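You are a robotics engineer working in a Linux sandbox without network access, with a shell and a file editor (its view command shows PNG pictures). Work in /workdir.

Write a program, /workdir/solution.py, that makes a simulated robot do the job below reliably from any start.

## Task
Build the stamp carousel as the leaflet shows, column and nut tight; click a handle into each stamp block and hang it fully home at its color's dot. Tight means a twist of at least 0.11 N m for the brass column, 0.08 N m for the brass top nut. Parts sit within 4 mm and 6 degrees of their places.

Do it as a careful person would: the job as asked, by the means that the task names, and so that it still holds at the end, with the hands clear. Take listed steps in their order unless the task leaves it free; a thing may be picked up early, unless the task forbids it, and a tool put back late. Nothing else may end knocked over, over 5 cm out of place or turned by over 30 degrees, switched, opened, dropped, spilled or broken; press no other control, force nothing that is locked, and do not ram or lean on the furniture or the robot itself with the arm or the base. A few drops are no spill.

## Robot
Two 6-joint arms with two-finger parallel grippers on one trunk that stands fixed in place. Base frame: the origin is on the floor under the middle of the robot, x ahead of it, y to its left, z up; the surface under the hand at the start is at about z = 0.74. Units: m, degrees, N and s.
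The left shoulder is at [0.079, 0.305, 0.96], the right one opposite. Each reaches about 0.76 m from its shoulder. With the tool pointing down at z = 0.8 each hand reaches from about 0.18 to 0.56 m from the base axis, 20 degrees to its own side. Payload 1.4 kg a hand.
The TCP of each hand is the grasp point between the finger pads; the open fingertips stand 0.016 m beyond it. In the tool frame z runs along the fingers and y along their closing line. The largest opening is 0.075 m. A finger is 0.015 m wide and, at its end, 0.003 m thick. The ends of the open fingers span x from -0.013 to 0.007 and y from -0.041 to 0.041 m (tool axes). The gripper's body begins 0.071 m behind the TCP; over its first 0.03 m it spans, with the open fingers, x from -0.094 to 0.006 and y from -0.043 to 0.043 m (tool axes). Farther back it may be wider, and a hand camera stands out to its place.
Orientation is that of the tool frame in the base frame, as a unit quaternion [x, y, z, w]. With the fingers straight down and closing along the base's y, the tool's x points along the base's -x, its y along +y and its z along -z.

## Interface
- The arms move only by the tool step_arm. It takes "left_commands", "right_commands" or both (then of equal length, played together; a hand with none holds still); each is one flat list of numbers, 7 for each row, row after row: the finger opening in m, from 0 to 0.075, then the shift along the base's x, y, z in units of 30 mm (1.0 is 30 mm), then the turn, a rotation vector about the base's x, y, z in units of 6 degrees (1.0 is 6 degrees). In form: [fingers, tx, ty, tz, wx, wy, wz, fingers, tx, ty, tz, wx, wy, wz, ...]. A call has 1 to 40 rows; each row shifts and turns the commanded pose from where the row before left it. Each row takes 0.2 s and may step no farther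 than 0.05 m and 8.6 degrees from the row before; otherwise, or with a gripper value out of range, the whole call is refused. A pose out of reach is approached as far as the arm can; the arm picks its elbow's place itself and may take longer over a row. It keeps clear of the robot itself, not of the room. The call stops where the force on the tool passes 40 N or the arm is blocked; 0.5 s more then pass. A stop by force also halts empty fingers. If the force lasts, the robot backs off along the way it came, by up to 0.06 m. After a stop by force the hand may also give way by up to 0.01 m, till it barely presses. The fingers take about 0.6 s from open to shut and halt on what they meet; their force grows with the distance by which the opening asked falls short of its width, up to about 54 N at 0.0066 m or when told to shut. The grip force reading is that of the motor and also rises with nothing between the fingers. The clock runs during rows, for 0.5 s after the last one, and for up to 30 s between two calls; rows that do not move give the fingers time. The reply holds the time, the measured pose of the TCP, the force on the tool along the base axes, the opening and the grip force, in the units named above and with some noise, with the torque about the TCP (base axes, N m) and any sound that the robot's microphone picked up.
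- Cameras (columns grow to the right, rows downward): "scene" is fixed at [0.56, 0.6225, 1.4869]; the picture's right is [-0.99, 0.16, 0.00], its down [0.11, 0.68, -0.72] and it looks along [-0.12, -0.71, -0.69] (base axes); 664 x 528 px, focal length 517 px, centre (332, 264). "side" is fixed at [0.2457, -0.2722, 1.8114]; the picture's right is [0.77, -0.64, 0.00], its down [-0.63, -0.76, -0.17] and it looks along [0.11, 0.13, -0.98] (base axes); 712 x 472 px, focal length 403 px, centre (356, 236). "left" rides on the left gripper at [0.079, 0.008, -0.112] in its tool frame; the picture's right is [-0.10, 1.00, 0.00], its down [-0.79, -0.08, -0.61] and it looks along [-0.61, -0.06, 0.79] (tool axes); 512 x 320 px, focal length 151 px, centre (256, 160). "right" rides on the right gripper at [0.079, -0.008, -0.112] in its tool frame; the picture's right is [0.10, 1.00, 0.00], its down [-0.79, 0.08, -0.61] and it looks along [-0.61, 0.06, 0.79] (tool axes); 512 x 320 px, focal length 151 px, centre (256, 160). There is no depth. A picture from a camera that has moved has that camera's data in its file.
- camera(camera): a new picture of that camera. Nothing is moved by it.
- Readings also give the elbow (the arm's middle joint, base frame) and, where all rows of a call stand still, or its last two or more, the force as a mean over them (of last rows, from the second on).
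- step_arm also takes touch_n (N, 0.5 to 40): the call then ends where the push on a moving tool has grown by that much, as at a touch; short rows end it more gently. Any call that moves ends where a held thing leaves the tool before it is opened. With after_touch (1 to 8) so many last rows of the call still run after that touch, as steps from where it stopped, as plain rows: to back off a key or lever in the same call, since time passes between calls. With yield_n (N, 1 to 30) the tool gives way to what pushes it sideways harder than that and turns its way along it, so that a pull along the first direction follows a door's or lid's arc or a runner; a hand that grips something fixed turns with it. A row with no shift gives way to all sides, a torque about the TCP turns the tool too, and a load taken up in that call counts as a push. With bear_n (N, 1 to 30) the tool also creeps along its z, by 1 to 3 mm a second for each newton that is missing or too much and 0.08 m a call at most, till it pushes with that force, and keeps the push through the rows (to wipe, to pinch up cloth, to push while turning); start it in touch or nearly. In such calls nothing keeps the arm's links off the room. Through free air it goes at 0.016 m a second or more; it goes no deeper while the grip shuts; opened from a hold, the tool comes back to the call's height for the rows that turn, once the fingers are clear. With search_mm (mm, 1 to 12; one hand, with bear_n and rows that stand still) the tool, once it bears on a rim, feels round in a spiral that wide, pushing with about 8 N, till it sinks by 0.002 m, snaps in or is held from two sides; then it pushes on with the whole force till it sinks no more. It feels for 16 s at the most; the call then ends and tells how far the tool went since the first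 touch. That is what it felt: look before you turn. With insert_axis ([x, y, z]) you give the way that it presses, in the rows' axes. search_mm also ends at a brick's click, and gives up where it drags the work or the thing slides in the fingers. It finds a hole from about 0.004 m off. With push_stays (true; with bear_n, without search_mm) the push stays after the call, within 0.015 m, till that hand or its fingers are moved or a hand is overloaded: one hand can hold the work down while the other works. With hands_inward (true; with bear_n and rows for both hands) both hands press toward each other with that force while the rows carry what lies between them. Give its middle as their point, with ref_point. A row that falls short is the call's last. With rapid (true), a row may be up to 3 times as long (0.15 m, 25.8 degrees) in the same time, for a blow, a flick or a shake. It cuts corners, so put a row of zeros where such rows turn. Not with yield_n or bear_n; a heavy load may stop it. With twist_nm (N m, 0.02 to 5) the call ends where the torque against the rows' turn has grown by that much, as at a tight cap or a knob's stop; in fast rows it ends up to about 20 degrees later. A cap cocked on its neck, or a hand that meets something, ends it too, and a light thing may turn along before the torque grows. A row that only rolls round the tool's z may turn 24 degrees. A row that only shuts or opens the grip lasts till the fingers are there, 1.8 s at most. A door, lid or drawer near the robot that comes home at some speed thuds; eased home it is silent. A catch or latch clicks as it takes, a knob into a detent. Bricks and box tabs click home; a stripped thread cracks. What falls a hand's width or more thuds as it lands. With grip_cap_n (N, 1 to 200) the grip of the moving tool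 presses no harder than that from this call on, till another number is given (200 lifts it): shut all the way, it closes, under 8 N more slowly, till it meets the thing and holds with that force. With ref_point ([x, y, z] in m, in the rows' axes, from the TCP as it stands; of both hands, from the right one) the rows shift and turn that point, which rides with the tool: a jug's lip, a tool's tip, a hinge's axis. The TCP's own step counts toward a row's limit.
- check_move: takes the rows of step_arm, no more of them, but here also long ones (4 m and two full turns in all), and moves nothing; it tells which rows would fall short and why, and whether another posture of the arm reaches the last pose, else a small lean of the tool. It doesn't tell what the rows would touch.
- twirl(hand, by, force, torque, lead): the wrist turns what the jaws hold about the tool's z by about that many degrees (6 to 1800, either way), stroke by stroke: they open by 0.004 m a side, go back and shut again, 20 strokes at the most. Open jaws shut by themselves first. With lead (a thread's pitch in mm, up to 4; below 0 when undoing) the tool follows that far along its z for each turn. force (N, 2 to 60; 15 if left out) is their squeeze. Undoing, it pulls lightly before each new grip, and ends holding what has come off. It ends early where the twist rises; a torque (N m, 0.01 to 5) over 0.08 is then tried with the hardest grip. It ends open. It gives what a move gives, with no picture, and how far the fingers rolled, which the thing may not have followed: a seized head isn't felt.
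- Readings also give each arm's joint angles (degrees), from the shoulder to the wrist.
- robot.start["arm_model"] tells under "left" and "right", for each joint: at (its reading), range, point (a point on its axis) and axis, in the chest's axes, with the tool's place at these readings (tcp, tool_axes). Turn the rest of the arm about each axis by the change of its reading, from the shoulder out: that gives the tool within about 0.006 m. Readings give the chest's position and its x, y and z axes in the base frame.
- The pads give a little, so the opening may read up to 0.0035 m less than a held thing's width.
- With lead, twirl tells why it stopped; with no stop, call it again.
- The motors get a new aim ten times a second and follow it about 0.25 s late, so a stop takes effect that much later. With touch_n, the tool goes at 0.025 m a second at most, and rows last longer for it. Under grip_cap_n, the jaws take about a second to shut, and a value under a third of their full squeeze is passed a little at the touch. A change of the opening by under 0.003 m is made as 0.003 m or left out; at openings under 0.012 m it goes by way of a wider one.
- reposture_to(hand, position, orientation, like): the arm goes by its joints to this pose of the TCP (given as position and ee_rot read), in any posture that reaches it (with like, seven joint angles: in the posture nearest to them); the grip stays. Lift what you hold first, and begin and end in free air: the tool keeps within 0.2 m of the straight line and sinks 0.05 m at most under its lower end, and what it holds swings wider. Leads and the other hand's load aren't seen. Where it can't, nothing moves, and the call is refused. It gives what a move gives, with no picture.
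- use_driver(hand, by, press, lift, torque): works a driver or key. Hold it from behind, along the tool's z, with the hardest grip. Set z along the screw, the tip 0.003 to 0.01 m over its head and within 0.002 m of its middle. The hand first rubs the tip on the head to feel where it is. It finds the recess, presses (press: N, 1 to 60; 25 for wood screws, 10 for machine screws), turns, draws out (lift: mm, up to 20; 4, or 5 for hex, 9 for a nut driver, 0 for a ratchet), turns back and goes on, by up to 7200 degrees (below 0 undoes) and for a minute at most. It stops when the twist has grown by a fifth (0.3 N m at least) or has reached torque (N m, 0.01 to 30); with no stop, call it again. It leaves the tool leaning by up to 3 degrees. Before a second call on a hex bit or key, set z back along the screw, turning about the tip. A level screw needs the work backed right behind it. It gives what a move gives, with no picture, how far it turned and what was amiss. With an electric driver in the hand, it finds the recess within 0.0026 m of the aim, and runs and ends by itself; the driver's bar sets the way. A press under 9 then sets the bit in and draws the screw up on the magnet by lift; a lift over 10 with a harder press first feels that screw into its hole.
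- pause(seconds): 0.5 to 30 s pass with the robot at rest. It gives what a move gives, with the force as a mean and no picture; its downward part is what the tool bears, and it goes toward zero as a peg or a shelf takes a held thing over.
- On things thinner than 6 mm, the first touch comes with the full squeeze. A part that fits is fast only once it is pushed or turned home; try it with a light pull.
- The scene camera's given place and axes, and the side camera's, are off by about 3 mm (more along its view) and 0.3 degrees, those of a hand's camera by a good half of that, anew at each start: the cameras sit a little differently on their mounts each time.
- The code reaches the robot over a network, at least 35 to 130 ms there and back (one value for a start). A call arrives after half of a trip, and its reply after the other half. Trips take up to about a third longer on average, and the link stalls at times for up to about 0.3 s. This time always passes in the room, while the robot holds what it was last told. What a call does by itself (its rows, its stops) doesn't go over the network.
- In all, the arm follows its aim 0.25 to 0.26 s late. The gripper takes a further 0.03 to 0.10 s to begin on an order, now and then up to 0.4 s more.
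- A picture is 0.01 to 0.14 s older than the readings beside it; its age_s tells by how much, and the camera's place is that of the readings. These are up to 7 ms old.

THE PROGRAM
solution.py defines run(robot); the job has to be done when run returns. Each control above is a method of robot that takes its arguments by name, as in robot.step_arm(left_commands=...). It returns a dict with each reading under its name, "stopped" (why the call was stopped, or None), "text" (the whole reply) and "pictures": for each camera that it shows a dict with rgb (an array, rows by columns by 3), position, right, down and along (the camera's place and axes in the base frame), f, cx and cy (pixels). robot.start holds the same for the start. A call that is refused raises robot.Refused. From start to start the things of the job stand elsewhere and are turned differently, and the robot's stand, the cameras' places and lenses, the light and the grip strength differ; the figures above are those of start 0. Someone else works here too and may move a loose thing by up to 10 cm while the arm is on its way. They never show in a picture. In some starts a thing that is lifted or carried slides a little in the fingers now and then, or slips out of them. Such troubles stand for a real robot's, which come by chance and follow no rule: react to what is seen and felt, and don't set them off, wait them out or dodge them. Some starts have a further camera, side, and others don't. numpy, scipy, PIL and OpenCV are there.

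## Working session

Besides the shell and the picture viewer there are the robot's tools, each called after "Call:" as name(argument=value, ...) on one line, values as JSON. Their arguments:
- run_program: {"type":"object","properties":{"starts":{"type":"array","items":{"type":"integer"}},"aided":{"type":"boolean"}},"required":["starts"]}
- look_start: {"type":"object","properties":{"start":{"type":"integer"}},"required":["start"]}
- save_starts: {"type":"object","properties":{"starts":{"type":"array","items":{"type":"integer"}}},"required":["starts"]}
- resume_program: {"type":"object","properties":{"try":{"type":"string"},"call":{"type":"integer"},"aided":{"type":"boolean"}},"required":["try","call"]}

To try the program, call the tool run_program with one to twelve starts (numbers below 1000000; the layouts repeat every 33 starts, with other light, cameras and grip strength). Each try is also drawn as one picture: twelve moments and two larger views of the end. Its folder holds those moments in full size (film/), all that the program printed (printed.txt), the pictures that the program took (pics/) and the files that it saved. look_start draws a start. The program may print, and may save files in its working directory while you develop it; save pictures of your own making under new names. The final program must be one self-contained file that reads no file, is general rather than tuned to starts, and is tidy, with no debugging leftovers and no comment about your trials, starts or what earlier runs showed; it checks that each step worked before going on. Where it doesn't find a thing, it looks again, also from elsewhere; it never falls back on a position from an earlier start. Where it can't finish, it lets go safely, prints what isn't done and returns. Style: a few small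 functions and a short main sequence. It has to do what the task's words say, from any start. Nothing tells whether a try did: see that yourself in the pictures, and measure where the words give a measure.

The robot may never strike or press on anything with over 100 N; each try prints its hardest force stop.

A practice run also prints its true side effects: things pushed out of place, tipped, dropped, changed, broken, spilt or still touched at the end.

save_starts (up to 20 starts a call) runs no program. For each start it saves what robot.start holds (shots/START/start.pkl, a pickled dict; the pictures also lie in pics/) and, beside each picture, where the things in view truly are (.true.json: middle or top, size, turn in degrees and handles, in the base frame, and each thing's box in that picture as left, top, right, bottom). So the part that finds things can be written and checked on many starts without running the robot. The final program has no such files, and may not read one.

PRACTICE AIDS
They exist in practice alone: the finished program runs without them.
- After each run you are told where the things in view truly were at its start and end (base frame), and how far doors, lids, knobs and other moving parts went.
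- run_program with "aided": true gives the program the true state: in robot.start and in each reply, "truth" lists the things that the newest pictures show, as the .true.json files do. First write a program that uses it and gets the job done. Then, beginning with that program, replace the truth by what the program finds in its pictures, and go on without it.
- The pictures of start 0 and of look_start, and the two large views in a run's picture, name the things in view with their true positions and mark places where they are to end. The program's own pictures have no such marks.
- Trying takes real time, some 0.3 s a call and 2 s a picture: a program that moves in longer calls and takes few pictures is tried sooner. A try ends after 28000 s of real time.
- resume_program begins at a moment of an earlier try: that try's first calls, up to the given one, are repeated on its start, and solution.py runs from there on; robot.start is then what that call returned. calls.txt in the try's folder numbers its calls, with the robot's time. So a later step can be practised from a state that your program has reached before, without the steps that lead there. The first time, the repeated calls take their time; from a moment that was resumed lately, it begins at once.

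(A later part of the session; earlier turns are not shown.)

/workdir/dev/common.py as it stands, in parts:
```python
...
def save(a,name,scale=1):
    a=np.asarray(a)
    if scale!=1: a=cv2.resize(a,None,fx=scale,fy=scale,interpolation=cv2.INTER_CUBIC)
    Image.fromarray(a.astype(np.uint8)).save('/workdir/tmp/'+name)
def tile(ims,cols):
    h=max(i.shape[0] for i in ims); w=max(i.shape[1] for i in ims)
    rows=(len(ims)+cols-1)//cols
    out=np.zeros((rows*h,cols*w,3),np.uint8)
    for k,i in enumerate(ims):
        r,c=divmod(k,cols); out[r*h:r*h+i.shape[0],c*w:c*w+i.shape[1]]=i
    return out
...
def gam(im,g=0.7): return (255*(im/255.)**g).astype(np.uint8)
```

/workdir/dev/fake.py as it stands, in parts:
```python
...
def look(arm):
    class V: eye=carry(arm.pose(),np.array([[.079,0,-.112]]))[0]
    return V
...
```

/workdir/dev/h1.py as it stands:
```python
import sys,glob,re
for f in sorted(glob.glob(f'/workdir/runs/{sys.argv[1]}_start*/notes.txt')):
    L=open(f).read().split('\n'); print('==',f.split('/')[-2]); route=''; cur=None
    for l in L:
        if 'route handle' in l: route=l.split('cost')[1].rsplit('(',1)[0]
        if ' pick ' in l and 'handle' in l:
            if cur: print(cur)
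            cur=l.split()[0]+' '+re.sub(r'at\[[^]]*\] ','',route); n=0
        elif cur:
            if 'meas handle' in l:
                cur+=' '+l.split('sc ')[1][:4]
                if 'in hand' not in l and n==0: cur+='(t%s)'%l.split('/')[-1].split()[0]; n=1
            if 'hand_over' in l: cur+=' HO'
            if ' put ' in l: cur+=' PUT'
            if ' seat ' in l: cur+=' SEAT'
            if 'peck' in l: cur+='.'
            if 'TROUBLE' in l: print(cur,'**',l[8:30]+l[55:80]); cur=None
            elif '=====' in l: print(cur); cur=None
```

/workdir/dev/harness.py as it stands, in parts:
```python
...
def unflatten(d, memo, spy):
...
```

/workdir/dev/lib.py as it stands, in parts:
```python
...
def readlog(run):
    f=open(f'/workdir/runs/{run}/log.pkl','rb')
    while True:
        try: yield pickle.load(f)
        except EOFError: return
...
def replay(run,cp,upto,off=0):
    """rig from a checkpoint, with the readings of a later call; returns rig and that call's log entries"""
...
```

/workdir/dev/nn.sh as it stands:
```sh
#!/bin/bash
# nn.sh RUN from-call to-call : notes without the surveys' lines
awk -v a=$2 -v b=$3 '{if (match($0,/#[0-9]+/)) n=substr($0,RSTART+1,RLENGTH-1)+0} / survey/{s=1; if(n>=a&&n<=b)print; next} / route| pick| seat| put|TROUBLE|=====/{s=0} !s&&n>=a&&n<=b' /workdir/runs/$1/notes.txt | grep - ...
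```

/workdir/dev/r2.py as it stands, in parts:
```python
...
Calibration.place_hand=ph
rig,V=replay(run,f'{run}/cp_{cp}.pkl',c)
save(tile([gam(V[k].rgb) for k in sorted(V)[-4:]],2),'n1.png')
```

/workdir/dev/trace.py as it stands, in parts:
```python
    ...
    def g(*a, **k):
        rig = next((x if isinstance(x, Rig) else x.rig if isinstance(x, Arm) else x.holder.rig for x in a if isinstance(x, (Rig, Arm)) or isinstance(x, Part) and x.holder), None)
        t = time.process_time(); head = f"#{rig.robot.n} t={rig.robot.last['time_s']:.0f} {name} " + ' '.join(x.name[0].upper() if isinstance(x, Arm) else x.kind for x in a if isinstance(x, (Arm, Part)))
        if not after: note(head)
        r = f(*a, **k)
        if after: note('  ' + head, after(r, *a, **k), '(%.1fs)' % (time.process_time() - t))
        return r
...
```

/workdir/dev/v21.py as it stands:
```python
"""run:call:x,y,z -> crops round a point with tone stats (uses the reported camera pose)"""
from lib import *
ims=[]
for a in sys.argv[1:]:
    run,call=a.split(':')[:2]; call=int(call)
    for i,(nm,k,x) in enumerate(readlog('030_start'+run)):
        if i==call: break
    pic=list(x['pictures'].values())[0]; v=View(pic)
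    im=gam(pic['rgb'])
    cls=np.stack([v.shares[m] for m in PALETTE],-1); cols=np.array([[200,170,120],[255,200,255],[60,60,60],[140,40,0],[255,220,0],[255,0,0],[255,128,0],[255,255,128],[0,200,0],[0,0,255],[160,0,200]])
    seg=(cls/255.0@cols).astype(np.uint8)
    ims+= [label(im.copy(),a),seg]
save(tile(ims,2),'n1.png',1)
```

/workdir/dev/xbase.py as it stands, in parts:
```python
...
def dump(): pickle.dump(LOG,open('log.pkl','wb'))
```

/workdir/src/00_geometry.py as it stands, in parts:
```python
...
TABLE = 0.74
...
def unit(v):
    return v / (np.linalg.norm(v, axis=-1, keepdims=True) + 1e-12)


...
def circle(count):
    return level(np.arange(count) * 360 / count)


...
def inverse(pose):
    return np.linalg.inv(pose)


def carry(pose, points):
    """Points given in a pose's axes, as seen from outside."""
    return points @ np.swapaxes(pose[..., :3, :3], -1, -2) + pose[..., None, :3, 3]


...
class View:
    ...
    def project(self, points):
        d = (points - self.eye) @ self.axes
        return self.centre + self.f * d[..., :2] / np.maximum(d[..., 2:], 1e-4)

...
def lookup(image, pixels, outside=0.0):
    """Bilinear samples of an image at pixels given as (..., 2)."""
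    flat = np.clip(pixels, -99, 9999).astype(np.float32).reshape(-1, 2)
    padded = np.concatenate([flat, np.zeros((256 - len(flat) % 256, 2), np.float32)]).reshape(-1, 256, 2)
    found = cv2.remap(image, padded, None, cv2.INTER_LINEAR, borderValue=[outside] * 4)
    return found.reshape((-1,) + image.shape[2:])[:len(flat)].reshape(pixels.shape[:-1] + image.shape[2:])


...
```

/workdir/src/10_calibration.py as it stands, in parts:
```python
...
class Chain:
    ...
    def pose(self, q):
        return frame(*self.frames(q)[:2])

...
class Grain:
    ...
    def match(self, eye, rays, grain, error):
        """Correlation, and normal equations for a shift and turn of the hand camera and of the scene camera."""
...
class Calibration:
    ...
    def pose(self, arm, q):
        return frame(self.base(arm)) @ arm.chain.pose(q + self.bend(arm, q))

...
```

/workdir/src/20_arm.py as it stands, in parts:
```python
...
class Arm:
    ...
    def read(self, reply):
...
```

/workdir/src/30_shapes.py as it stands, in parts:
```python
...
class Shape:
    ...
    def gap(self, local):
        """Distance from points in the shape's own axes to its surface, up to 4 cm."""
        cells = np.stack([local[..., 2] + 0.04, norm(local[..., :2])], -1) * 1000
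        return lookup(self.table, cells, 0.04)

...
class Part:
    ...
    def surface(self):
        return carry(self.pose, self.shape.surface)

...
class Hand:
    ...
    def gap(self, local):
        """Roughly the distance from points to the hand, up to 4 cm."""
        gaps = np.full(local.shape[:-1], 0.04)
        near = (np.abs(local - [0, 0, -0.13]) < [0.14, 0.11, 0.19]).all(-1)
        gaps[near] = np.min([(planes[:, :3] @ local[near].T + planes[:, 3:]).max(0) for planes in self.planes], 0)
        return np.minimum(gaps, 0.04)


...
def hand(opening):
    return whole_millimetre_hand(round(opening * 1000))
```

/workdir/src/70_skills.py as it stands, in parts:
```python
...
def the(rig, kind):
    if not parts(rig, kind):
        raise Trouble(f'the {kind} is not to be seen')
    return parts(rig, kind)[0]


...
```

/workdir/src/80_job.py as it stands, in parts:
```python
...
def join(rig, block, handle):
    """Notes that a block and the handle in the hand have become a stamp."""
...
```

```bash
cd /workdir/dev && python v21.py 0:598 3:716 3:718 3:799 11:714; ./nn.sh 030_start3 575 830 | cut -c1-150 | grep -v "peck\|wheel"
```

```text
hanging purple 0.84 [-0.4 0.1 0.0] r 55.3
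===== click a handle into the blue block call 575 t 1133.9
#575 t=1134 pick R handle
#577 meas handle sc 0.02 d[0.0 0.0 0.0] r0.0 at [397.8 -498.4 761.2] true-[-1.0 11.7 12.1] tilt 84.3/90 FAILED
TROUBLE the handle is not where it should be
#579 t=1156 survey 
#599 t=1197 pick R handle
#601 meas handle sc 0.48 d[0.5 1.6 -0.2] r1.7 at [342.5 -310.5 746.1] true-[-0.5 0.3 -0.9] tilt 82.2/82 
#603 meas handle sc 0.47 d[-0.2 0.1 -0.1] r0.5 at [342.3 -310.4 745.9] true-[-0.8 0.5 -1.0] tilt 82.0/82 
#614 meas handle sc 0.58 d[2.2 -1.5 -0.1] r1.2 in hand [-2.6 -1.2 9.8] a[ 1.   -0.01  0.03] true-[-1.3 -0.8 -0.9] tilt 82.7/84 
#614 t=1230 hand_over handle
#619 meas handle sc 0.74 d[0.3 1.5 1.8] r1.0 in hand [-0.6 -0.2 9.4] a[ 1.   -0.02  0.01] true-[-0.8 2.0 -0.1] tilt 63.2/65 
#622 meas handle sc 0.68 d[-0.7 0.2 1.5] r0.9 in hand [0.4 -0.4 8.7] a[ 1.   -0.03 -0.  ] true-[-1.3 2.4 1.1] tilt 62.5/65 
#629 t=1265 seat L blue block
#633 meas handle sc 0.50 d[-1.6 0.4 -1.4] r2.8 in hand [-1.8 -0.0 5.0] a[-0.12  0.   -0.99] true-[-1.6 1.6 2.7] tilt 3.4/4 
#633 meas blue block sc 0.91 d[1.3 1.3 -0.4] r0.2 at [421.4 5.9 739.6] true-[-0.6 0.9 0.1] tilt 0.1/0 
#666 t=1318 pressed l [420.8   8.9 803.4] lean 7 yaw -14 F [-0.9, 0.7, 19.1] Tz -0.01 w 0.0232  heard: snap
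===== hang the blue stamp call 667 t 1320.5
#669 t=1324 pick R blue stamp
#672 meas blue stamp sc 0.31 d[0.8 -0.0 -0.5] r0.5 at [423.9 7.5 742.3] true-[-2.0 0.5 2.8] tilt 0.5/0 
#674 meas blue stamp sc 0.38 d[0.5 -1.1 -0.6] r0.3 at [424.3 6.5 741.7] true-[-1.5 -0.6 2.2] tilt 0.7/0 
#679 meas blue stamp sc 0.45 d[-2.4 4.6 -1.0] r6.0 in hand [-4.0 -0.5 9.7] a[ 0.1   0.01 -0.99] true-[-4.6 2.3 0.5] tilt 6.7/1 
#682 meas blue stamp sc 0.62 d[0.1 -1.2 2.2] r0.2 in hand [-2.6 -0.6 7.5] a[ 0.1   0.01 -0.99] true-[-0.6 2.5 3.4] tilt 0.9/7 
#685 meas blue stamp sc 0.57 d[0.1 0.5 -0.5] r0.1 in hand [-3.2 -0.6 8.0] a[ 0.1   0.01 -0.99] true-[-0.2 2.6 3.0] tilt 0.2/7 
#689 t=1368 down r 51.8 z 3.2 r [ 347.5 -120.9  869.4] lean 6 yaw 82 F [-2.9, 0.1, 2.3] Tz -0.02 w 0.0235  heard: snap
hanging blue 0.86 [-0.2 0.8 0.3] r 55.2
===== click a handle into the green block call 694 t 1372.5
#694 t=1372 move green block
#694 t=1372 pick R green block
#696 meas green block sc 0.79 d[-0.0 0.1 -0.3] r0.1 at [518.3 -11.7 740.0] true-[-1.7 0.3 0.5] tilt 0.1/0 
#699 meas green block sc 0.80 d[0.5 0.2 -0.3] r0.1 at [518.8 -11.5 739.7] true-[-1.2 0.5 0.2] tilt 0.2/0 
#706 meas green block sc 0.75 d[0.0 0.4 -1.6] r3.2 in hand [-4.5 0.4 14.5] a[-0.38  0.   -0.92] true-[-0.5 0.4 -0.4] tilt 3.4/0 
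#706 t=1397 put R
#708 meas green block sc 0.22 d[0.0 0.0 0.0] r0.0 in hand [-4.5 0.4 14.5] a[-0.38  0.   -0.92] true-[-1.1 1.5 -0.6] tilt 1.1/2 FAILED
#714 meas green block sc 0.79 d[-1.6 -0.5 -0.4] r0.1 at [348.1 43.4 739.6] true-[-1.9 1.4 0.1] tilt 0.1/0 
#714 t=1409 pick R handle
#716 meas handle sc 0.69 d[-1.5 0.4 0.1] r11.6 at [348.1 -486.9 768.8] true-[4.5 -33.6 6.5] tilt 110.3/90 
#718 meas handle sc 0.67 d[1.0 1.9 0.1] r3.7 at [351.4 -484.9 767.1] true-[6.3 -31.7 6.0] tilt 108.0/90 
TROUBLE the right hand missed its hold
#725 t=1437 survey 
#745 t=1478 move green block
#745 t=1478 pick R green block
#747 meas green block sc 0.93 d[0.3 2.2 -0.3] r0.1 at [348.8 44.3 739.9] true-[-1.2 2.3 0.4] tilt 0.0/0 
#749 meas green block sc 0.89 d[-0.4 -1.3 -0.0] r0.2 at [348.4 43.0 739.9] true-[-1.6 1.0 0.4] tilt 0.1/0 
#756 meas green block sc 0.74 d[0.2 1.4 -1.0] r2.3 in hand [-5.6 0.6 7.5] a[-0.04  0.   -1.  ] true-[-0.8 2.2 -1.7] tilt 2.7/0 
#756 t=1500 put R
#758 meas green block sc 0.63 d[0.4 0.8 -0.6] r0.9 in hand [-6.5 1.0 8.1] a[-0.06  0.   -1.  ] true-[-0.0 3.2 -2.7] tilt 1.4/2 
#764 meas green block sc 0.89 d[-1.8 -2.7 -0.2] r0.1 at [355.6 40.5 739.8] true-[-1.4 1.5 0.3] tilt 0.0/0 
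#764 t=1510 pick R handle
#766 meas handle sc 0.74 d[0.0 1.4 0.3] r18.8 at [346.7 -485.2 766.5] true-[4.7 -32.3 7.3] tilt 106.2/82 
#768 meas handle sc 0.52 d[-0.8 0.2 -0.2] r7.6 at [351.3 -482.9 768.5] true-[5.8 -31.3 7.9] tilt 109.0/82 
TROUBLE the right hand missed its hold
#777 t=1539 survey 
#797 t=1580 pick R handle
#799 meas handle sc 0.37 d[1.8 -1.2 -0.1] r2.2 at [351.3 -476.7 757.8] true-[6.2 -35.9 2.7] tilt 96.0/90 
#801 meas handle sc 0.42 d[-0.1 1.2 -0.1] r8.7 at [344.3 -477.1 759.0] true-[3.5 -35.2 3.1] tilt 97.6/90 
TROUBLE the right hand missed its hold
#807 t=1602 survey 
#827 t=1642 pick R handle
#829 meas handle sc 0.77 d[0.1 0.1 -0.0] r1.2 at [334.1 -385.0 752.6] true-[-0.6 -1.4 0.6] tilt 90.0/90 
```

View /workdir/tmp/n1.png

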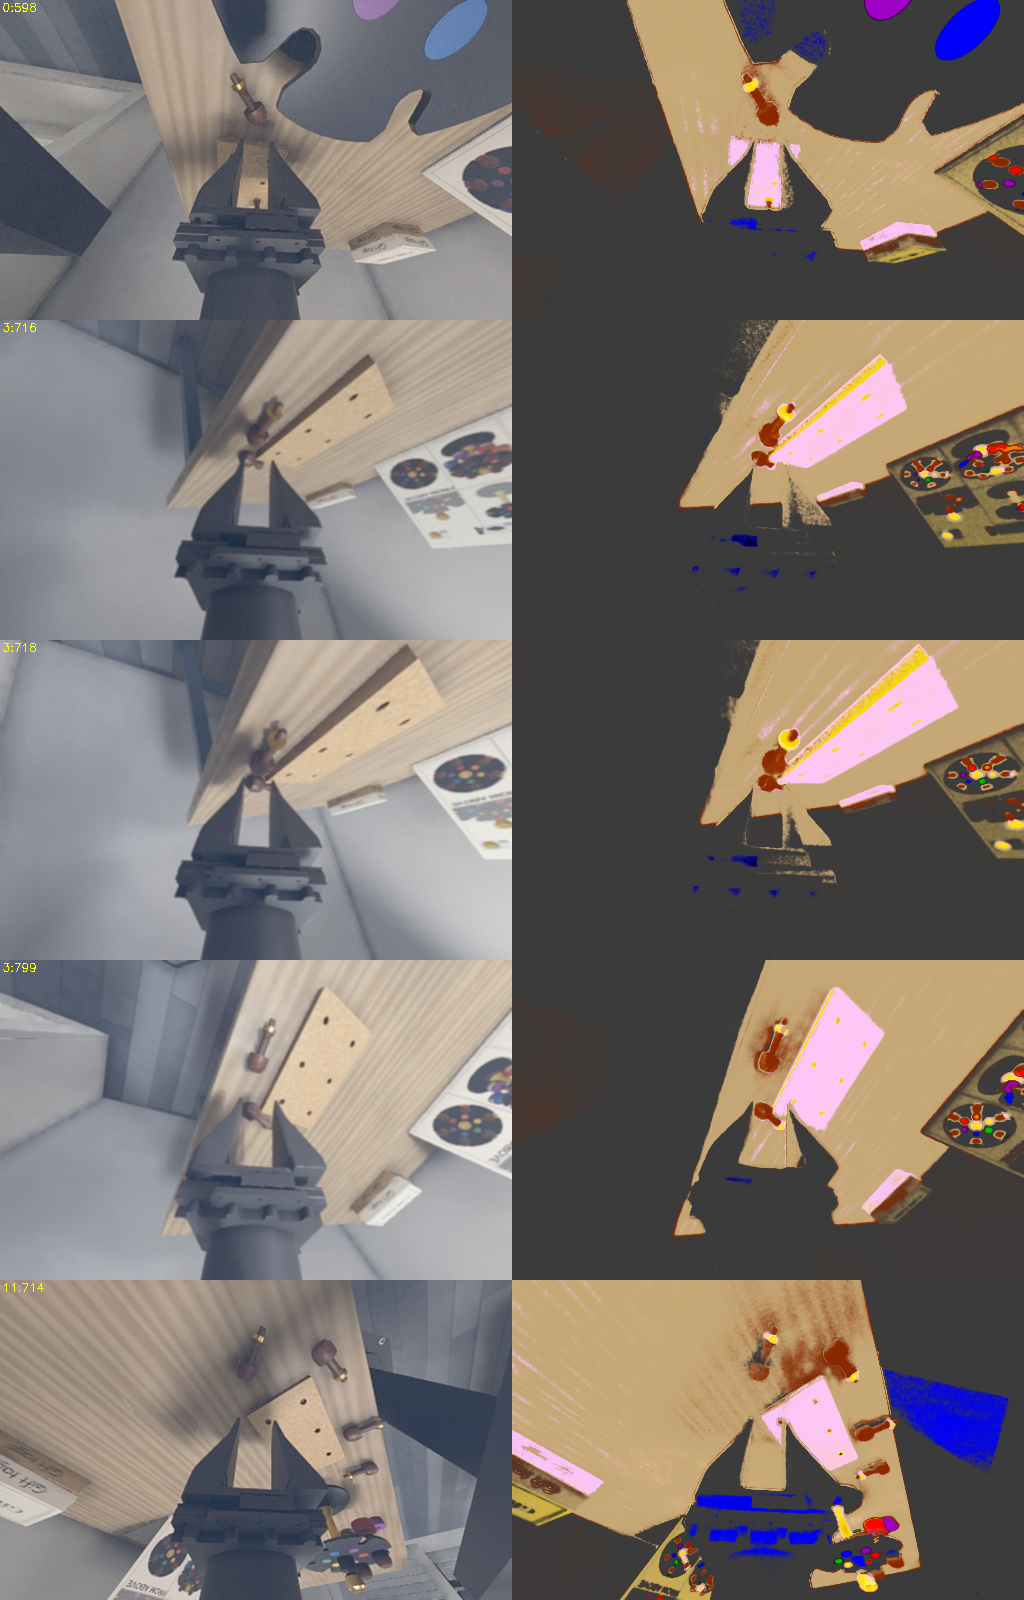

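```bash
cd /workdir/dev && cat calls.py; python calls.py 030_start0 24 34; python calls.py 030_start0 557 576;  python calls.py 030_start0 629 638; python calls.py 030_start10 784 794
```

```text
from lib import *
run,a,b=sys.argv[1],int(sys.argv[2]),int(sys.argv[3]); ims=[]
for i,(nm,k,r) in enumerate(readlog(run)):
    j=i+int(os.environ.get('OFF',0))
    if j>b: break
    if j<a: continue
    if nm=='camera':
        print(j,'camera',k['camera']); ims.append(label(gam(r['pictures'][k['camera']]['rgb']),str(j)))
    elif nm!='start':
        h='left' if 'left_commands' in k or k.get('hand')=='left' else 'right'; c=np.reshape(k.get(h+'_commands',[0]*7),(-1,7))
        print(j,nm[:4],h[0],'n%d'%len(c),'o%.0f'%(c[-1,0]*1e3),'d',np.round(c[:,1:4].sum(0)*30,1),'->',np.round(np.array(r[h+'_position'])*1e3,1),'w%.1f'%(r[h+'_grip_width']*1e3),'F',r[h+'_ft_force'],'Tz',r[h+'_ft_torque'][2],'t%.0f'%r['time_s'],(r['stopped'] or '')[:60],*[l for l in r['text'].split('\n') if l.startswith('heard')])
if ims: save(tile(ims[-6:],3),'calls.png')
24 camera right
25 step r n5 o27 d [ -5.1   1.4 -29.9] -> [ 404.8 -115.6  801.3] w27.4 F [-0.3, -0.3, 0.2] Tz -0.01 t64 
26 camera right
27 step r n5 o27 d [ -0.1  -2.4 -26.1] -> [ 402.6 -117.5  776. ] w27.4 F [-0.6, -0.5, 3.5] Tz -0.01 t66 
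28 step r n2 o27 d [ 3.3  1.3 -0.7] -> [ 402.7 -117.1  776. ] w27.4 F [-0.9, 0.4, 4.1] Tz 0.03 t67 
29 step r n2 o27 d [ 3.3  0.5 -0.7] -> [ 403.  -117.6  776.1] w27.4 F [-0.7, -0.3, 4.7] Tz -0.01 t68 
30 step r n2 o27 d [ 2.5  2.1 -0.6] -> [ 402.8 -117.   776. ] w27.4 F [-3.7, -1.9, 4.5] Tz -0.01 t69 
31 step r n2 o27 d [ 3.3  0.3 -0.7] -> [ 403.7 -117.5  776.1] w27.4 F [-1.7, -0.7, 4.3] Tz -0.03 t70 
32 step r n2 o27 d [ 1.5  2.6 -0.4] -> [ 404.2 -117.8  776.3] w27.4 F [0.3, 1.0, 5.4] Tz -0.04 t71 
33 step r n2 o27 d [ 1.2  2.6 -0.3] -> [ 403.7 -117.   776.1] w27.4 F [-2.0, -1.2, 5.4] Tz -0.07 t72 
34 step r n2 o27 d [ 2.1  0.9 -0.5] -> [ 403.8 -117.1  775.9] w27.4 F [-5.3, -2.4, 5.3] Tz -0.01 t73 
557 step r n3 o32 d [7.2 2.1 5.5] -> [ 269.7 -229.1  784.4] w32.2 F [-1.0, -0.2, -1.0] Tz 0.01 t1033 
558 step r n2 o32 d [ 0.9 -0.7  2.7] -> [ 271.1 -229.6  786.4] w32.2 F [1.2, -1.1, -0.5] Tz 0.0 t1034 
559 camera right
560 step r n5 o32 d [ -9.9   8.3 -27.1] -> [ 265.9 -221.3  763.9] w32.2 F [0.1, -0.6, 0.6] Tz 0.05 t1036 
561 step r n2 o32 d [ 1.6 -4.  -2.3] -> [ 265.3 -223.5  761.4] w32.2 F [-0.7, 0.6, -0.8] Tz -0.02 t1037 
562 step r n1 o0 d [0. 0. 0.] -> [ 265.2 -224.8  761.1] w15.1 F [-0.4, 0.5, 0.0] Tz 0.0 t1039 
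563 step r n7 o0 d [ 3.2  0.1 43.1] -> [ 266.4 -225.1  799.5] w15.1 F [-0.6, 0.6, -1.4] Tz 0.01 t1041 
564 camera right
565 step r n38 o0 d [ 51.6 453.8  22.9] -> [320.2 226.3 829.1] w14.9 F [-0.6, -3.7, 0.8] Tz 0.02 t1056 
566 step l n26 o41 d [ 64.8 -92.1 -44.4] -> [287.  270.9 919.3] w40.8 F [0.0, -0.2, 0.8] Tz -0.01 t1063 
567 camera left
568 camera right
569 step l n1 o41 d [0. 0. 0.] -> [287.2 270.7 919.1] w40.8 F [0.3, -0.3, 0.5] Tz 0.02 t1065 
570 step l n7 o41 d [-15.3  20.1  48.3] -> [271.4 289.8 961.6] w40.8 F [1.1, -0.5, -0.8] Tz 0.01 t1067 
571 step r n6 o0 d [ 2.2  4.1 56.6] -> [322.2 230.4 872.4] w0.0 F [0.8, 2.1, -0.9] Tz 0.03 t1069 stopped in row 6 (right hand): the held thing left the tool; heard: thud
572 step l n1 o41 d [0. 0. 0.] -> [271.4 289.6 961.3] w40.8 F [-0.4, 0.1, -1.1] Tz -0.02 t1070 
573 step l n7 o41 d [-17.8  18.9  40.8] -> [ 252.6  308.5 1000.1] w40.8 F [0.3, -0.9, -1.3] Tz 0.0 t1072 
574 step r n1 o32 d [0. 0. 0.] -> [322.6 230.2 871.6] w31.9 F [-0.2, 0.7, 0.6] Tz -0.01 t1072 
575 step r n8 o32 d [-11.  -38.4  34.9] -> [311.3 195.4 903.1] w31.9 F [1.2, 2.0, -0.2] Tz -0.02 t1075 
576 step l n18 o41 d [-31.9  54.1 -48.3] -> [219.4 361.3 953.3] w40.8 F [-1.0, 0.2, -0.2] Tz 0.03 t1079 
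629 camera right
630 step r n7 o32 d [ 15.4  -3.9 -22.7] -> [ 326.2 -200.3  771.2] w31.9 F [-0.8, -0.6, 0.2] Tz -0.03 t1197 
631 camera right
632 step r n5 o32 d [ 16.8  -8.2 -20. ] -> [ 337.2 -207.9  756.4] w31.4 F [-10.1, -2.8, 19.7] Tz 0.81 t1199 
633 step r n3 o32 d [ 4.1 -3.4 -3.5] -> [ 338.2 -208.3  754. ] w31.2 F [-15.9, -1.7, 28.3] Tz 1.31 t1200 
634 step r n2 o32 d [ 2.8 -3.1 -1. ] -> [ 336.4 -207.6  754.4] w31.9 F [-0.5, -0.3, 2.2] Tz 0.12 t1201 stopped in row 2 (right hand): the force on the tool passed 
635 step r n1 o32 d [0. 0. 0.] -> [ 337.3 -206.3  754.8] w31.9 F [-0.6, 0.4, 1.4] Tz -0.02 t1202 
636 step r n9 o32 d [-25.5  19.   41.8] -> [ 311.  -191.5  792. ] w31.9 F [-0.6, -0.6, -0.7] Tz 0.05 t1204 
637 step r n32 o32 d [ -86.9 -153.7  152.3] -> [ 223.4 -341.9  948.3] w31.9 F [-1.2, 0.0, 0.0] Tz 0.04 t1212 
638 step l n8 o41 d [ 98.9 -66.5 -34. ] -> [314.3 295.9 920.4] w40.8 F [-0.7, 0.0, 0.0] Tz -0.04 t1214 
784 step l n7 o32 d [  4.2   0.2 -21.1] -> [334.  393.5 790. ] w32.4 F [-0.5, -0.4, 0.3] Tz -0.01 t1438 
785 step l n2 o32 d [-3.8 -0.1  1. ] -> [331.4 393.4 790.3] w32.4 F [1.4, 0.2, 0.4] Tz 0.01 t1439 
786 camera left
787 step l n5 o32 d [ -2.6  -1.7 -29.1] -> [329.7 392.6 763.7] w32.4 F [0.1, 0.9, 1.0] Tz -0.03 t1441 
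788 step l n2 o32 d [-2.4 -1.7  0.6] -> [326.4 390.8 763.2] w32.4 F [0.4, -0.4, 0.4] Tz 0.0 t1442 
789 step l n2 o32 d [ 3.4  2.8 -0.9] -> [328.1 392.6 761.8] w32.4 F [-0.1, 0.4, 0.7] Tz 0.01 t1443 
790 step l n1 o0 d [0. 0. 0.] -> [327.9 393.3 761.3] w15.1 F [0.7, 0.0, 0.2] Tz 0.02 t1445 
791 step l n7 o0 d [ 4.4  1.3 46.1] -> [331.  394.5 803.4] w0.0 F [-0.6, -0.5, -0.3] Tz 0.01 t1448 stopped in row 7 (left hand): the held thing left the tool; 
792 step l n1 o32 d [0. 0. 0.] -> [331.  394.4 803.3] w32.0 F [-0.4, -0.3, 0.3] Tz -0.01 t1449 
793 step l n6 o32 d [ 4.1 -1.3 54.2] -> [332.3 392.3 852.9] w32.0 F [0.0, 1.0, -1.3] Tz -0.02 t1450 
794 step l n10 o32 d [-115.6  -46.8   93.9] -> [222.1 347.9 951.6] w32.0 F [1.9, 0.4, 0.3] Tz 0.03 t1453 
```

```bash
cd /workdir/dev && python h1.py 029; cat > d1.py <<'E'
from lib import *
for run in sorted(glob.glob('/workdir/runs/0[23]*/log.pkl')):
    run=run.split('/')[-2]; prev=[]
    if run<'026': continue
    for i,(nm,k,r) in enumerate(readlog(run)):
        if nm=='step_arm':
            h='left' if 'left_commands' in k else 'right'; c=np.reshape(k[h+'_commands'],(-1,7))
            s='%d %s n%d d%s w%.1f g%.0f z%.0f'%(i,h[0],len(c),np.round(c[:,1:4].sum(0)*30),r[h+'_grip_width']*1e3,r[h+'_gripper_force'],r[h+'_position'][2]*1e3)
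            prev.append(s)
            if 'left the tool' in (r['stopped'] or ''): print(run,r['stopped'][:20],[l for l in r['text'].split('\n') if l.startswith('heard')],'\n    '+'\n    '.join([p for p in prev if p.split()[1]==h[0]][-4:]))
E
python d1.py
```

```text
== 029_start0
#325  2.8 R s11 tilt-90 o32 c1.1 | L s47 tilt0 o41 c1.1  0.79(t90) 0.83 0.85 HO ** the right arm stopped:hand): the held thing lef
#357  2.7 R s11 tilt90 o32 c1.0 | L s47 tilt0 o41 c1.1  0.75(t90) 0.71 ** the right arm stopped:hand): the held thing lef
#388  2.9 R s11 tilt75 o32 c1.1 | L s47 tilt0 o41 c1.1  0.78(t90) 0.66 0.26 HO 0.31 0.34 SEAT 0.76.
#472  1.4 R s47 tilt0 o41 c1.1  0.82(t0) 0.77 0.51 SEAT 0.47....
#533  4.2 R s11 tilt90 o24 c2.1 | L s47 tilt10 o41 c1.1  0.82(t90) 0.57 0.15 ** the handle is not wher
== 029_start1
== 029_start10
== 029_start2
#439  2.7 R s11 tilt90 o32 c1.1 | L s47 tilt0 o41 c1.1  0.82(t90) 0.75 0.23 HO 0.31 0.38 SEAT 0.71.
#517  1.1 R s47 tilt0 o41 c1.1  0.84(t0) 0.81 0.47 SEAT 0.32.
#568  3.3 R s11 tilt-60 o32 c1.2 | L s47 tilt0 o41 c1.1  0.69(t90) 0.50 0.59 HO 0.83 0.65 SEAT 0.76.
#632  3.4 R s11 tilt90 o32 c1.0 | L s47 tilt0 o41 c1.1  0.57(t90) 0.47 0.06 ** the handle is not wher
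#695  4.8 R s11 tilt90 o24 c2.1 | L s47 tilt0 o41 c1.1  0.72(t90) 0.65 0.23 HO 0.35 0.46 SEAT 0.70.
#775  1.1 R s47 tilt0 o41 c1.1  0.81(t0) 0.83 0.56 SEAT 0.36..
== 029_start4
== 029_start5
#619  2.3 R s11 tilt90 o32 c1.1 | L s47 tilt0 o41 c1.1  0.75(t90) 0.42 0.07 ** the handle is not wher
#658  2.4 R s11 tilt-90 o32 c1.1 | L s47 tilt0 o41 c1.1  0.71(t90) 0.76 0.79 HO 0.83 0.82 SEAT 0.58...
#759  1.1 R s47 tilt0 o41 c1.1  0.81(t0) 0.63 0.39 SEAT 0.36..
#818  2.3 R s11 tilt90 o32 c1.1 | L s47 tilt0 o41 c1.1  0.79(t90) 0.71 0.11 ** the handle is not wher
#873  2.7 R s11 tilt-90 o32 c1.0 | L s47 tilt0 o41 c1.1  0.83(t90) 0.83 0.89 HO 0.89 0.88 SEAT 0.73......
#972  2.9 R s11 tilt-90 o32 c1.2 | L s47 tilt10 o41 c1.1  0.78(t90) 0.81 0.78 HO 0.90 0.74 SEAT 0.69........
#1080  4.3 R s11 tilt75 o32 c1.2 | L s47 tilt0 o41 c1.1  0.63(t82) 0.55 0.01 ** the handle is not wher
029_start0 stopped in row 9 (ri ['heard: thud'] 
    331 r n5 d[ -1.   4. -26.] w32.4 g0 z764
    332 r n1 d[0. 0. 0.] w14.6 g54 z762
    333 r n8 d[ 5. -4. 44.] w14.6 g54 z803
    335 r n24 d[238. 458.   6.] w0.0 g36 z887
029_start0 stopped in row 7 (ri [] 
    363 r n2 d[ 4. -1. -1.] w31.9 g0 z761
    364 r n2 d[ 2. -1.  4.] w31.9 g0 z763
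    365 r n1 d[0. 0. 0.] w14.6 g54 z764
    366 r n7 d[ 1.  0. 41.] w0.0 g41 z802
029_start5 stopped in row 1 (ri [] 
    845 r n8 d[-166.    8.    2.] w14.4 g57 z900
    847 r n16 d[-106. -306.   47.] w14.4 g57 z951
    849 r n15 d[ 136.  297. -149.] w14.2 g57 z805
    851 r n6 d[ 1.  1. 49.] w0.0 g40 z805
030_start0 stopped in row 6 (ri [] 
    36 r n2 d[ 2.  1. -0.] w27.4 g0 z776
    37 r n1 d[0. 0. 0.] w7.2 g54 z776
    38 r n6 d[ 5.  5. 27.] w7.2 g54 z777
    39 r n6 d[ 1. -0. 49.] w0.0 g38 z835
030_start0 stopped in row 6 (ri ['heard: thud'] 
    562 r n1 d[0. 0. 0.] w15.1 g13 z761
    563 r n7 d[ 3.  0. 43.] w15.1 g13 z800
    565 r n38 d[ 52. 454.  23.] w14.9 g12 z829
    571 r n6 d[ 2.  4. 57.] w0.0 g31 z872
030_start10 stopped in row 7 (le [] 
    788 l n2 d[-2. -2.  1.] w32.4 g0 z763
    789 l n2 d[ 3.  3. -1.] w32.4 g0 z762
    790 l n1 d[0. 0. 0.] w15.1 g14 z761
    791 l n7 d[ 4.  1. 46.] w0.0 g38 z803
```

```bash
cd /workdir/dev && cat > c1.py <<'E'
from lib import *
run,cp,c,name=sys.argv[1],sys.argv[2],int(sys.argv[3]),sys.argv[4]
rig,V=replay(run,f'{run}/cp_{cp}.pkl',c); arm=getattr(rig,name); T=arm.pose()
print(T, arm.force, arm.torque, np.degrees(arm.q))
H=hand(arm.width)
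for p in rig.parts:
    loc=carry(inverse(T),p.surface); g=H.gap(loc)
    if g.min()<0.03: print(p.kind,g.min(),loc[g.argmin()])
S=carry(T,H.surface); print('table',S[:,2].min()-TABLE,H.surface[S[:,2].argmin()],'rack',rig.table.gap(S).min(),H.surface[rig.table.gap(S).argmin()])
F=np.array(arm.force);M=np.array(arm.torque); r=np.cross(F,M)/(F@F); print('line of force (tool)',T[:3,:3].T@r,T[:3,:3].T@unit(F))
save(tile([gam(V[k].rgb) for k in sorted(V)[-2:]],2),'n1.png')
E
python c1.py 030_start0 8 633 right
```

```text
[[ 0.667 -0.514  0.54   0.34 ]
 [-0.387 -0.858 -0.338 -0.21 ]
 [ 0.636  0.016 -0.771  0.761]
 [ 0.     0.     0.     1.   ]] [-15.9  -1.7  28.3] [2.56 2.4  1.31] [  45.299   34.018  147.941  -11.789  126.515 -104.014]
handle 0.016397044372264614 [-0.051  0.051 -0.031]
handle 0.014903185500488263 [0.018 0.007 0.031]
wheel 0.022912461633723187 [ 0.029 -0.06  -0.089]
table -0.00010366773790992934 [-0.012 -0.018  0.018] rack 0.051586296667116324 [0.004 0.018 0.018]
line of force (tool) [-0.099 -0.042 -0.041] [ 0.248  0.31  -0.918]
```

```bash
cd /workdir/dev && ./nn.sh 030_start7 355 405 xxx | cut -c1-150;  ./nn.sh 030_start4 425 476 | cut -c1-150; ./nn.sh 030_start9 530 582 | cut -c1-150; ./nn.sh 030_start11 60 92 xxx | cut -c1-150
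```

```text
#358 meas wheel sc 0.62 d[0.7 0.1 -0.2] r0.7 in hand [-2.7 0.3 10.8] a[-0.48 -0.   -0.88] true-[0.9 -2.8 -0.3] tilt 1.1/1 
#358 t=603 seat R column
#361 meas wheel sc 0.45 d[0.4 -0.1 -0.0] r0.9 in hand [-2.6 -0.1 10.8] a[-0.47  0.01 -0.88] true-[-1.5 0.4 0.7] tilt 0.4/1 
peck [0.0 0.0 0.0] [-1.5 -2.1 -8.2] [1.3 1.3 2.5]
#372 meas wheel sc 0.70 d[1.3 -1.3 -0.0] r0.2 at [408.2 139.0 844.4] true-[0.2 -0.0 -0.6] tilt 0.0/0 
===== screw the nut on call 372 t 624.5
#372 t=624 route nut cost 30.0  (0.2s)
#372 t=624 route nut cost 1.8 R s12 tilt0 at[-4.0 8.0] o46 c1.1 (0.4s)
#372 t=624 route nut cost 2.0 L s12 tilt0 at[-4.0 8.0] o46 c1.1 (0.0s)
#372 t=624 route nut cost 2.1 R s12 tilt0 at[-4.0 8.0] o46 c1.1 (0.3s)
#372 t=624 route nut cost 2.0 L s12 tilt0 at[-4.0 8.0] o46 c1.1 (0.0s)
#372 t=624 route nut cost 1.7 R s12 tilt0 at[-4.0 8.0] o46 c1.1 (0.6s)
#372 t=624 route nut cost 30.0  (0.0s)
#372 t=624 pick R nut
#374 meas nut sc 0.51 d[0.5 2.5 -0.4] r0.3 at [497.8 -508.1 740.9] true-[-0.2 1.9 0.9] tilt 0.0/0 
#376 meas nut sc 0.45 d[0.2 -2.9 -0.5] r0.1 at [497.9 -510.9 740.4] true-[-0.1 -0.9 0.4] tilt 0.1/0 
#381 meas nut sc 0.40 d[0.8 0.6 -0.3] r0.3 in hand [-3.5 0.7 3.6] a[-0.  0. -1.] true-[-0.3 -1.3 0.9] tilt 1.3/1 
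#381 t=645 put R
TROUBLE the right hand has no room to work with the nut
#383 t=648 survey 
#403 t=683 put R
TROUBLE the right hand has no room to work with the nut
#404 t=689 survey 
#426 meas red stamp sc 0.60 d[1.9 -0.9 -2.8] r0.4 in hand [-3.7 -0.5 20.7] a[-0.17 -0.   -0.99] true-[3.5 1.0 -3.6] tilt 2.3/2 
#429 meas red stamp sc 0.56 d[-2.3 0.8 3.1] r0.5 in hand [-2.1 -0.6 17.3] a[-0.18  0.   -0.98] true-[0.3 2.0 0.2] tilt 0.5/0 
#429 meas wheel sc 0.72 d[0.5 -2.1 0.6] r0.1 at [398.6 149.8 844.4] true-[0.6 0.8 -0.6] tilt 0.0/0 
#432 meas red stamp sc 0.53 d[-0.1 -0.5 1.2] r1.1 in hand [-1.7 -0.8 16.0] a[-0.16  0.01 -0.99] true-[0.8 -0.1 0.6] tilt 0.7/0 
#432 meas wheel sc 0.73 d[-0.1 -0.4 0.3] r0.1 at [398.5 149.4 844.7] true-[0.5 0.4 -0.3] tilt 0.0/0 
#437 t=915 down r 63.6 z 2.7 l [428.  203.9 863.4] lean 10 yaw -23 F [0.5, 4.2, 3.6] Tz -0.03 w 0.0234  heard: snap
#442 meas wheel sc 0.81 d[0.5 -0.5 0.3] r8.2 at [399.1 148.9 845.0] true-[0.1 -0.1 -1.0] tilt 0.0/3 
hanging red 0.66 [6.1 10.4 -0.1] r 67.0
TROUBLE the red stamp is not home
#444 t=923 survey 
===== click a handle into the purple block call 476 t 992.8
#476 t=993 pick R handle
#532 meas red stamp sc 0.67 d[2.3 -0.3 -2.1] r0.4 in hand [-3.4 -0.8 19.8] a[-0.2   0.   -0.98] true-[3.2 -1.9 -1.1] tilt 1.5/1 
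#535 meas red stamp sc 0.78 d[-1.5 0.6 2.3] r0.7 in hand [-2.7 -0.9 17.3] a[-0.21  0.01 -0.98] true-[1.4 -0.6 0.4] tilt 0.7/0 
#535 meas wheel sc 0.70 d[0.3 0.7 -0.2] r0.6 at [377.7 181.9 845.0] true-[0.7 -1.1 -0.0] tilt 0.0/0 
#538 meas red stamp sc 0.74 d[-0.8 0.4 0.2] r0.1 in hand [-1.9 -1.0 17.0] a[-0.21  0.01 -0.98] true-[1.4 -1.7 1.2] tilt 0.3/1 
#538 meas wheel sc 0.69 d[-0.3 -1.8 0.0] r0.2 at [377.4 180.1 845.0] true-[0.4 -2.9 -0.0] tilt 0.0/0 
#542 t=1010 down r 65.0 z 3.7 l [415.6 230.2 865.3] lean 13 yaw -32 F [2.5, 3.0, 1.6] Tz -0.05 w 0.0234  heard: snap
#547 meas wheel sc 0.64 d[0.2 -2.1 0.2] r2.9 at [377.6 178.1 845.2] true-[0.6 -4.9 -0.8] tilt 0.0/3 
hanging red 0.83 [9.2 11.3 -0.2] r 69.6
TROUBLE the red stamp is not home
#549 t=1018 survey 
===== click a handle into the purple block call 582 t 1086.4
#582 t=1086 pick R handle
#63 meas column sc 0.46 d[0.8 -4.6 -0.7] r0.8 at [552.6 27.6 754.2] true-[-0.6 -0.0 -0.0] tilt 91.3/91 
#63 t=118 route column cost 4.2 L s37 tilt-75 at[-8.0 11.0] o38 c2.3 | R s99 tilt0 at[-8.0 5.0] o28 c1.3 (0.2s)
#63 t=118 pick L column
#66 meas column sc 0.52 d[-1.0 -3.2 -0.2] r0.4 at [551.6 24.6 754.1] true-[-1.6 -3.4 -0.3] tilt 91.4/91 
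#68 meas column sc 0.52 d[0.3 1.8 -0.2] r0.2 at [551.9 26.5 754.0] true-[-1.2 -1.7 -0.5] tilt 91.4/91 
#78 meas column sc 0.42 d[-0.6 -1.1 -0.3] r0.4 in hand [-6.8 -1.0 9.0] a[ 0.96 -0.   -0.26] true-[-1.4 -2.6 -0.2] tilt 90.9/91 
#78 t=141 hand_over column
#82 meas column sc 0.60 d[0.4 0.9 -0.5] r0.4 in hand [-7.7 -0.5 8.5] a[ 0.96 -0.01 -0.27] true-[-1.5 -1.8 -0.6] tilt 25.9/26 
#85 meas column sc 0.57 d[0.0 -0.3 0.1] r0.3 in hand [-7.6 -0.8 8.6] a[ 0.96 -0.   -0.26] true-[-1.7 -2.1 -0.5] tilt 26.1/26 
TROUBLE the right hand missed its hold
#92 t=166 survey 
```

```bash
cd /workdir/dev && python calls.py 030_start11 80 93; python calls.py 030_start4 432 442 ; python calls.py 030_start9 538 546
```

```text
80 step r n28 o28 d [139.4 306.7 -26.8] -> [356.3 -42.4 923.4] w28.3 F [-1.0, -2.3, 0.2] Tz 0.02 t153 
81 camera right
82 camera left
83 step r n5 o28 d [  9.6   2.6 -28.8] -> [366.9 -34.4 901.5] w28.3 F [-0.2, 1.0, 1.3] Tz -0.02 t155 
84 camera right
85 camera left
86 step r n5 o28 d [ 13.1   0.2 -23.6] -> [380.7 -34.1 877. ] w28.3 F [-0.8, 0.2, 0.7] Tz -0.01 t158 
87 step r n2 o28 d [-1.4  2.4 -1. ] -> [380.8 -32.3 876.4] w28.3 F [0.8, 0.7, 0.8] Tz -0.02 t159 
88 step r n1 o0 d [0. 0. 0.] -> [380.9 -32.3 876.4] w24.5 F [-0.2, -0.2, 0.2] Tz -0.04 t160 
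89 step l n2 o0 d [ -1.2   2.9 -11. ] -> [395.9 -22.3 826.4] w16.8 F [0.4, 0.6, -1.2] Tz -0.16 t161 
90 step l n6 o0 d [ 2.5 -1.2 49.3] -> [400.4 -16.5 834.1] w16.8 F [3.4, -1.1, -9.1] Tz -0.1 t163 
91 step r n1 o28 d [0. 0. 0.] -> [382.2 -29.4 877.8] w28.3 F [-1.1, -0.9, 2.9] Tz 0.06 t164 
92 step r n7 o28 d [-19.1  -5.5  55. ] -> [360.5 -41.  920.8] w28.3 F [0.2, 0.9, -1.1] Tz 0.0 t166 
93 step r n28 o28 d [-140.5 -307.    24.1] -> [ 224.9 -346.7  950.8] w28.3 F [0.4, 0.5, -0.6] Tz 0.01 t172 
432 camera scene
433 step l n3 o0 d [ -7.7 -10.3   1.1] -> [437.8 214.  865. ] w23.4 F [-0.2, 0.1, -1.2] Tz -0.01 t908 
434 step l n2 o0 d [ 3.8 -2.4  2.2] -> [440.5 212.8 866.7] w23.4 F [1.5, 0.6, -0.9] Tz 0.0 t909 
435 step l n10 o0 d [-17.  -17.4  -3.1] -> [429.5 201.8 865.9] w23.4 F [4.4, 1.5, -0.5] Tz 0.03 t912 
436 step l n2 o0 d [-11.1 -10.7  -1.4] -> [427.7 201.7 865.2] w23.4 F [2.2, 3.6, -1.3] Tz 0.05 t913 
437 step l n4 o0 d [ -3.9   1.1 -12.7] -> [427.6 201.9 862.7] w23.4 F [0.5, 4.2, 3.6] Tz -0.03 t915 
438 step l n2 o0 d [11.1 10.6  1.3] -> [428.5 202.8 862.8] w23.4 F [0.6, 2.0, 2.8] Tz -0.02 t916 
439 step l n1 o41 d [0. 0. 0.] -> [431.3 209.4 863.8] w40.3 F [1.9, 3.6, 3.9] Tz 0.0 t917 
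440 step l n7 o41 d [-5.5 -0.6 59.6] -> [413.4 197.5 909.2] w40.3 F [-0.1, -0.4, -1.2] Tz 0.01 t919 
441 camera left
442 camera scene
538 camera scene
539 step l n3 o0 d [ -7.6 -11.7   0.6] -> [425.7 242.6 866.1] w23.4 F [2.6, -0.5, -1.1] Tz -0.01 t1005 
540 step l n10 o0 d [-16.1 -18.   -0.8] -> [416.1 231.3 866.9] w23.4 F [2.5, 2.1, -1.0] Tz -0.01 t1008 
541 step l n2 o0 d [-13.7  -8.9  -2.5] -> [415.  230.6 866.7] w23.4 F [4.8, 4.6, 0.8] Tz -0.05 t1009 
542 step l n5 o0 d [ -2.    0.5 -12.1] -> [415.6 231.  863.3] w23.4 F [2.5, 3.0, 1.6] Tz -0.05 t1010 
543 step l n2 o0 d [13.8  8.9  2.4] -> [416.5 231.7 862.4] w23.4 F [2.9, 2.4, 0.8] Tz 0.04 t1012 
544 step l n1 o41 d [0. 0. 0.] -> [420.5 237.9 863.6] w40.1 F [1.1, 3.0, 0.3] Tz 0.01 t1012 
545 step l n7 o41 d [-7.6  1.2 57.5] -> [399.  228.6 908.8] w40.4 F [0.0, -0.6, -1.0] Tz 0.0 t1014 
546 camera left
```

```bash
cd /workdir/dev && cat > w1.py <<'E'
from lib import *
run='030_start0'
rig,V=replay(run,f'{run}/cp_8.pkl',598); v=V[598]; w=the(rig,'wheel')
s=np.arange(-90,90,0.25)/1e3; X,Y=np.meshgrid(s,s); P=carry(w.pose,np.dstack([X,Y,0*X+0.004]))
im=lookup(gam(v.rgb),v.project(P)).astype(np.uint8).copy()
for r in (50,55,60,65,70,76): cv2.circle(im,(360,360),r*4,(0,255,0),1)
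save(im,'n1.png',1.3)
E
python w1.py
```

```text
(no output)
```

View /workdir/tmp/n1.png

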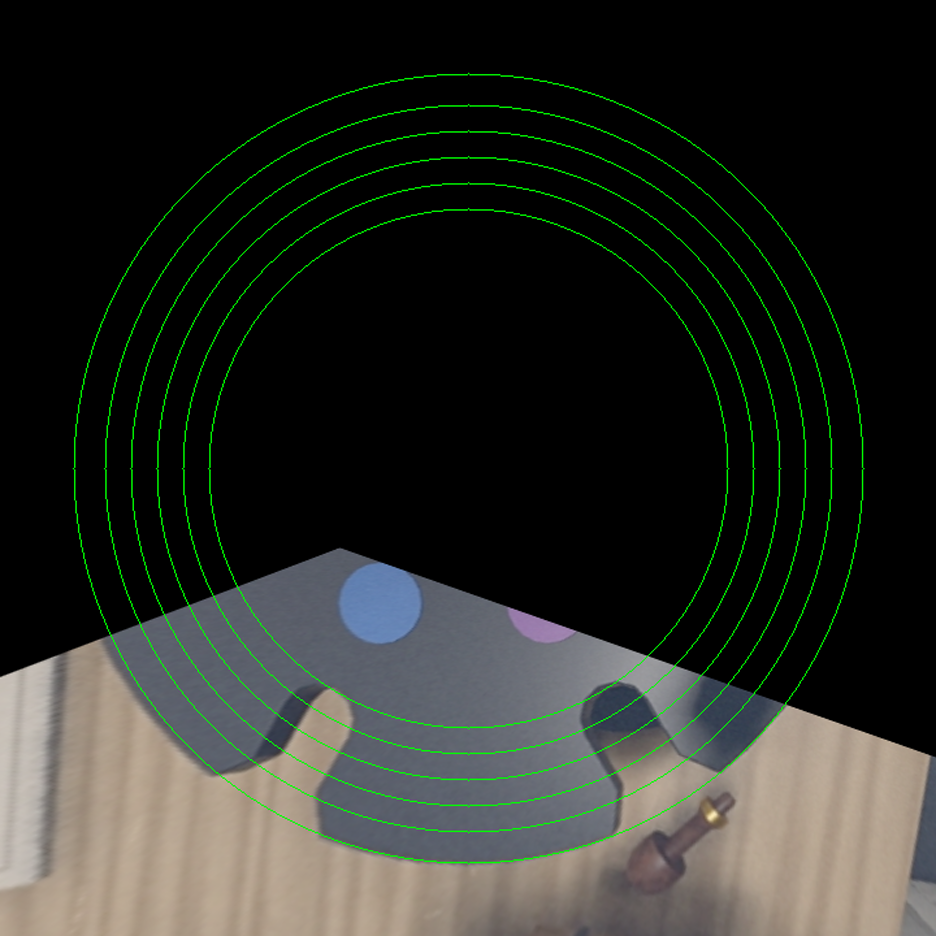

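```bash
cd /workdir/dev && cat > ds1.py <<'E'
"""dataset of close hand views at measures of handles, stamps and blocks"""
from lib import *
import re
for run in sys.argv[1:]:
    want={}
    L=open(f'/workdir/runs/{run}/notes.txt').read().split('\n'); sv=False
    for l in L:
        if ' survey' in l: sv=True
        if any(w in l for w in (' pick',' seat',' put','=====')): sv=False
        m=re.match(r' *#(\d+) meas (handle|\w+ stamp|\w+ block|nut|column) sc (\S+)',l)
        if m and not sv: want.setdefault(int(m[1]),[]).append((m[2],float(m[3]),l))
    d,n,last=pickle.loads(zlib.decompress(open(f'/workdir/runs/{run}/cp_0.pkl','rb').read()))
    class R:
        Refused=Exception
        def camera(s,camera): return s.next
    r=R(); r.start=last; r.n=n; r.last=last; r.truth=None
    rig,_=unflatten(d,{},r); out=[]; recent=[]
    for j,(nm,k,x) in enumerate(readlog(run)):
        if j<=n: continue
        if nm=='camera':
            r.next=x; c=k['camera']
            if c=='scene': continue
            v=getattr(rig,c).look()
            recent.append(dict(rgb=x['pictures'][c]['rgb'],eye=v.eye,axes=v.axes,f=v.f,centre=v.centre,hand=c,truth=x['truth'],tools=[(a.pose(),a.width) for a in rig.arms],call=j))
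            for kind,sc,l in want.get(j,[]): out.append((kind,sc,l,list(recent)))
        else:
            r.last=x; recent=[]
            for a in rig.arms: a.read(x)
    pickle.dump(out,open(f'/workdir/tmp/ds_{run}.pkl','wb')); print(run,len(out),flush=True)
E
(python ds1.py 030_start0 030_start3 030_start4 029_start2 & python ds1.py 030_start9 030_start10 030_start11 029_start5; wait); df -h /workdir | tail -1
```

```text
030_start0 71
030_start9 81
030_start10 100
030_start3 113
030_start4 55
030_start11 106
029_start2 92
029_start5 77
/dev/vda        252G  5.7G   76G   7% /
```

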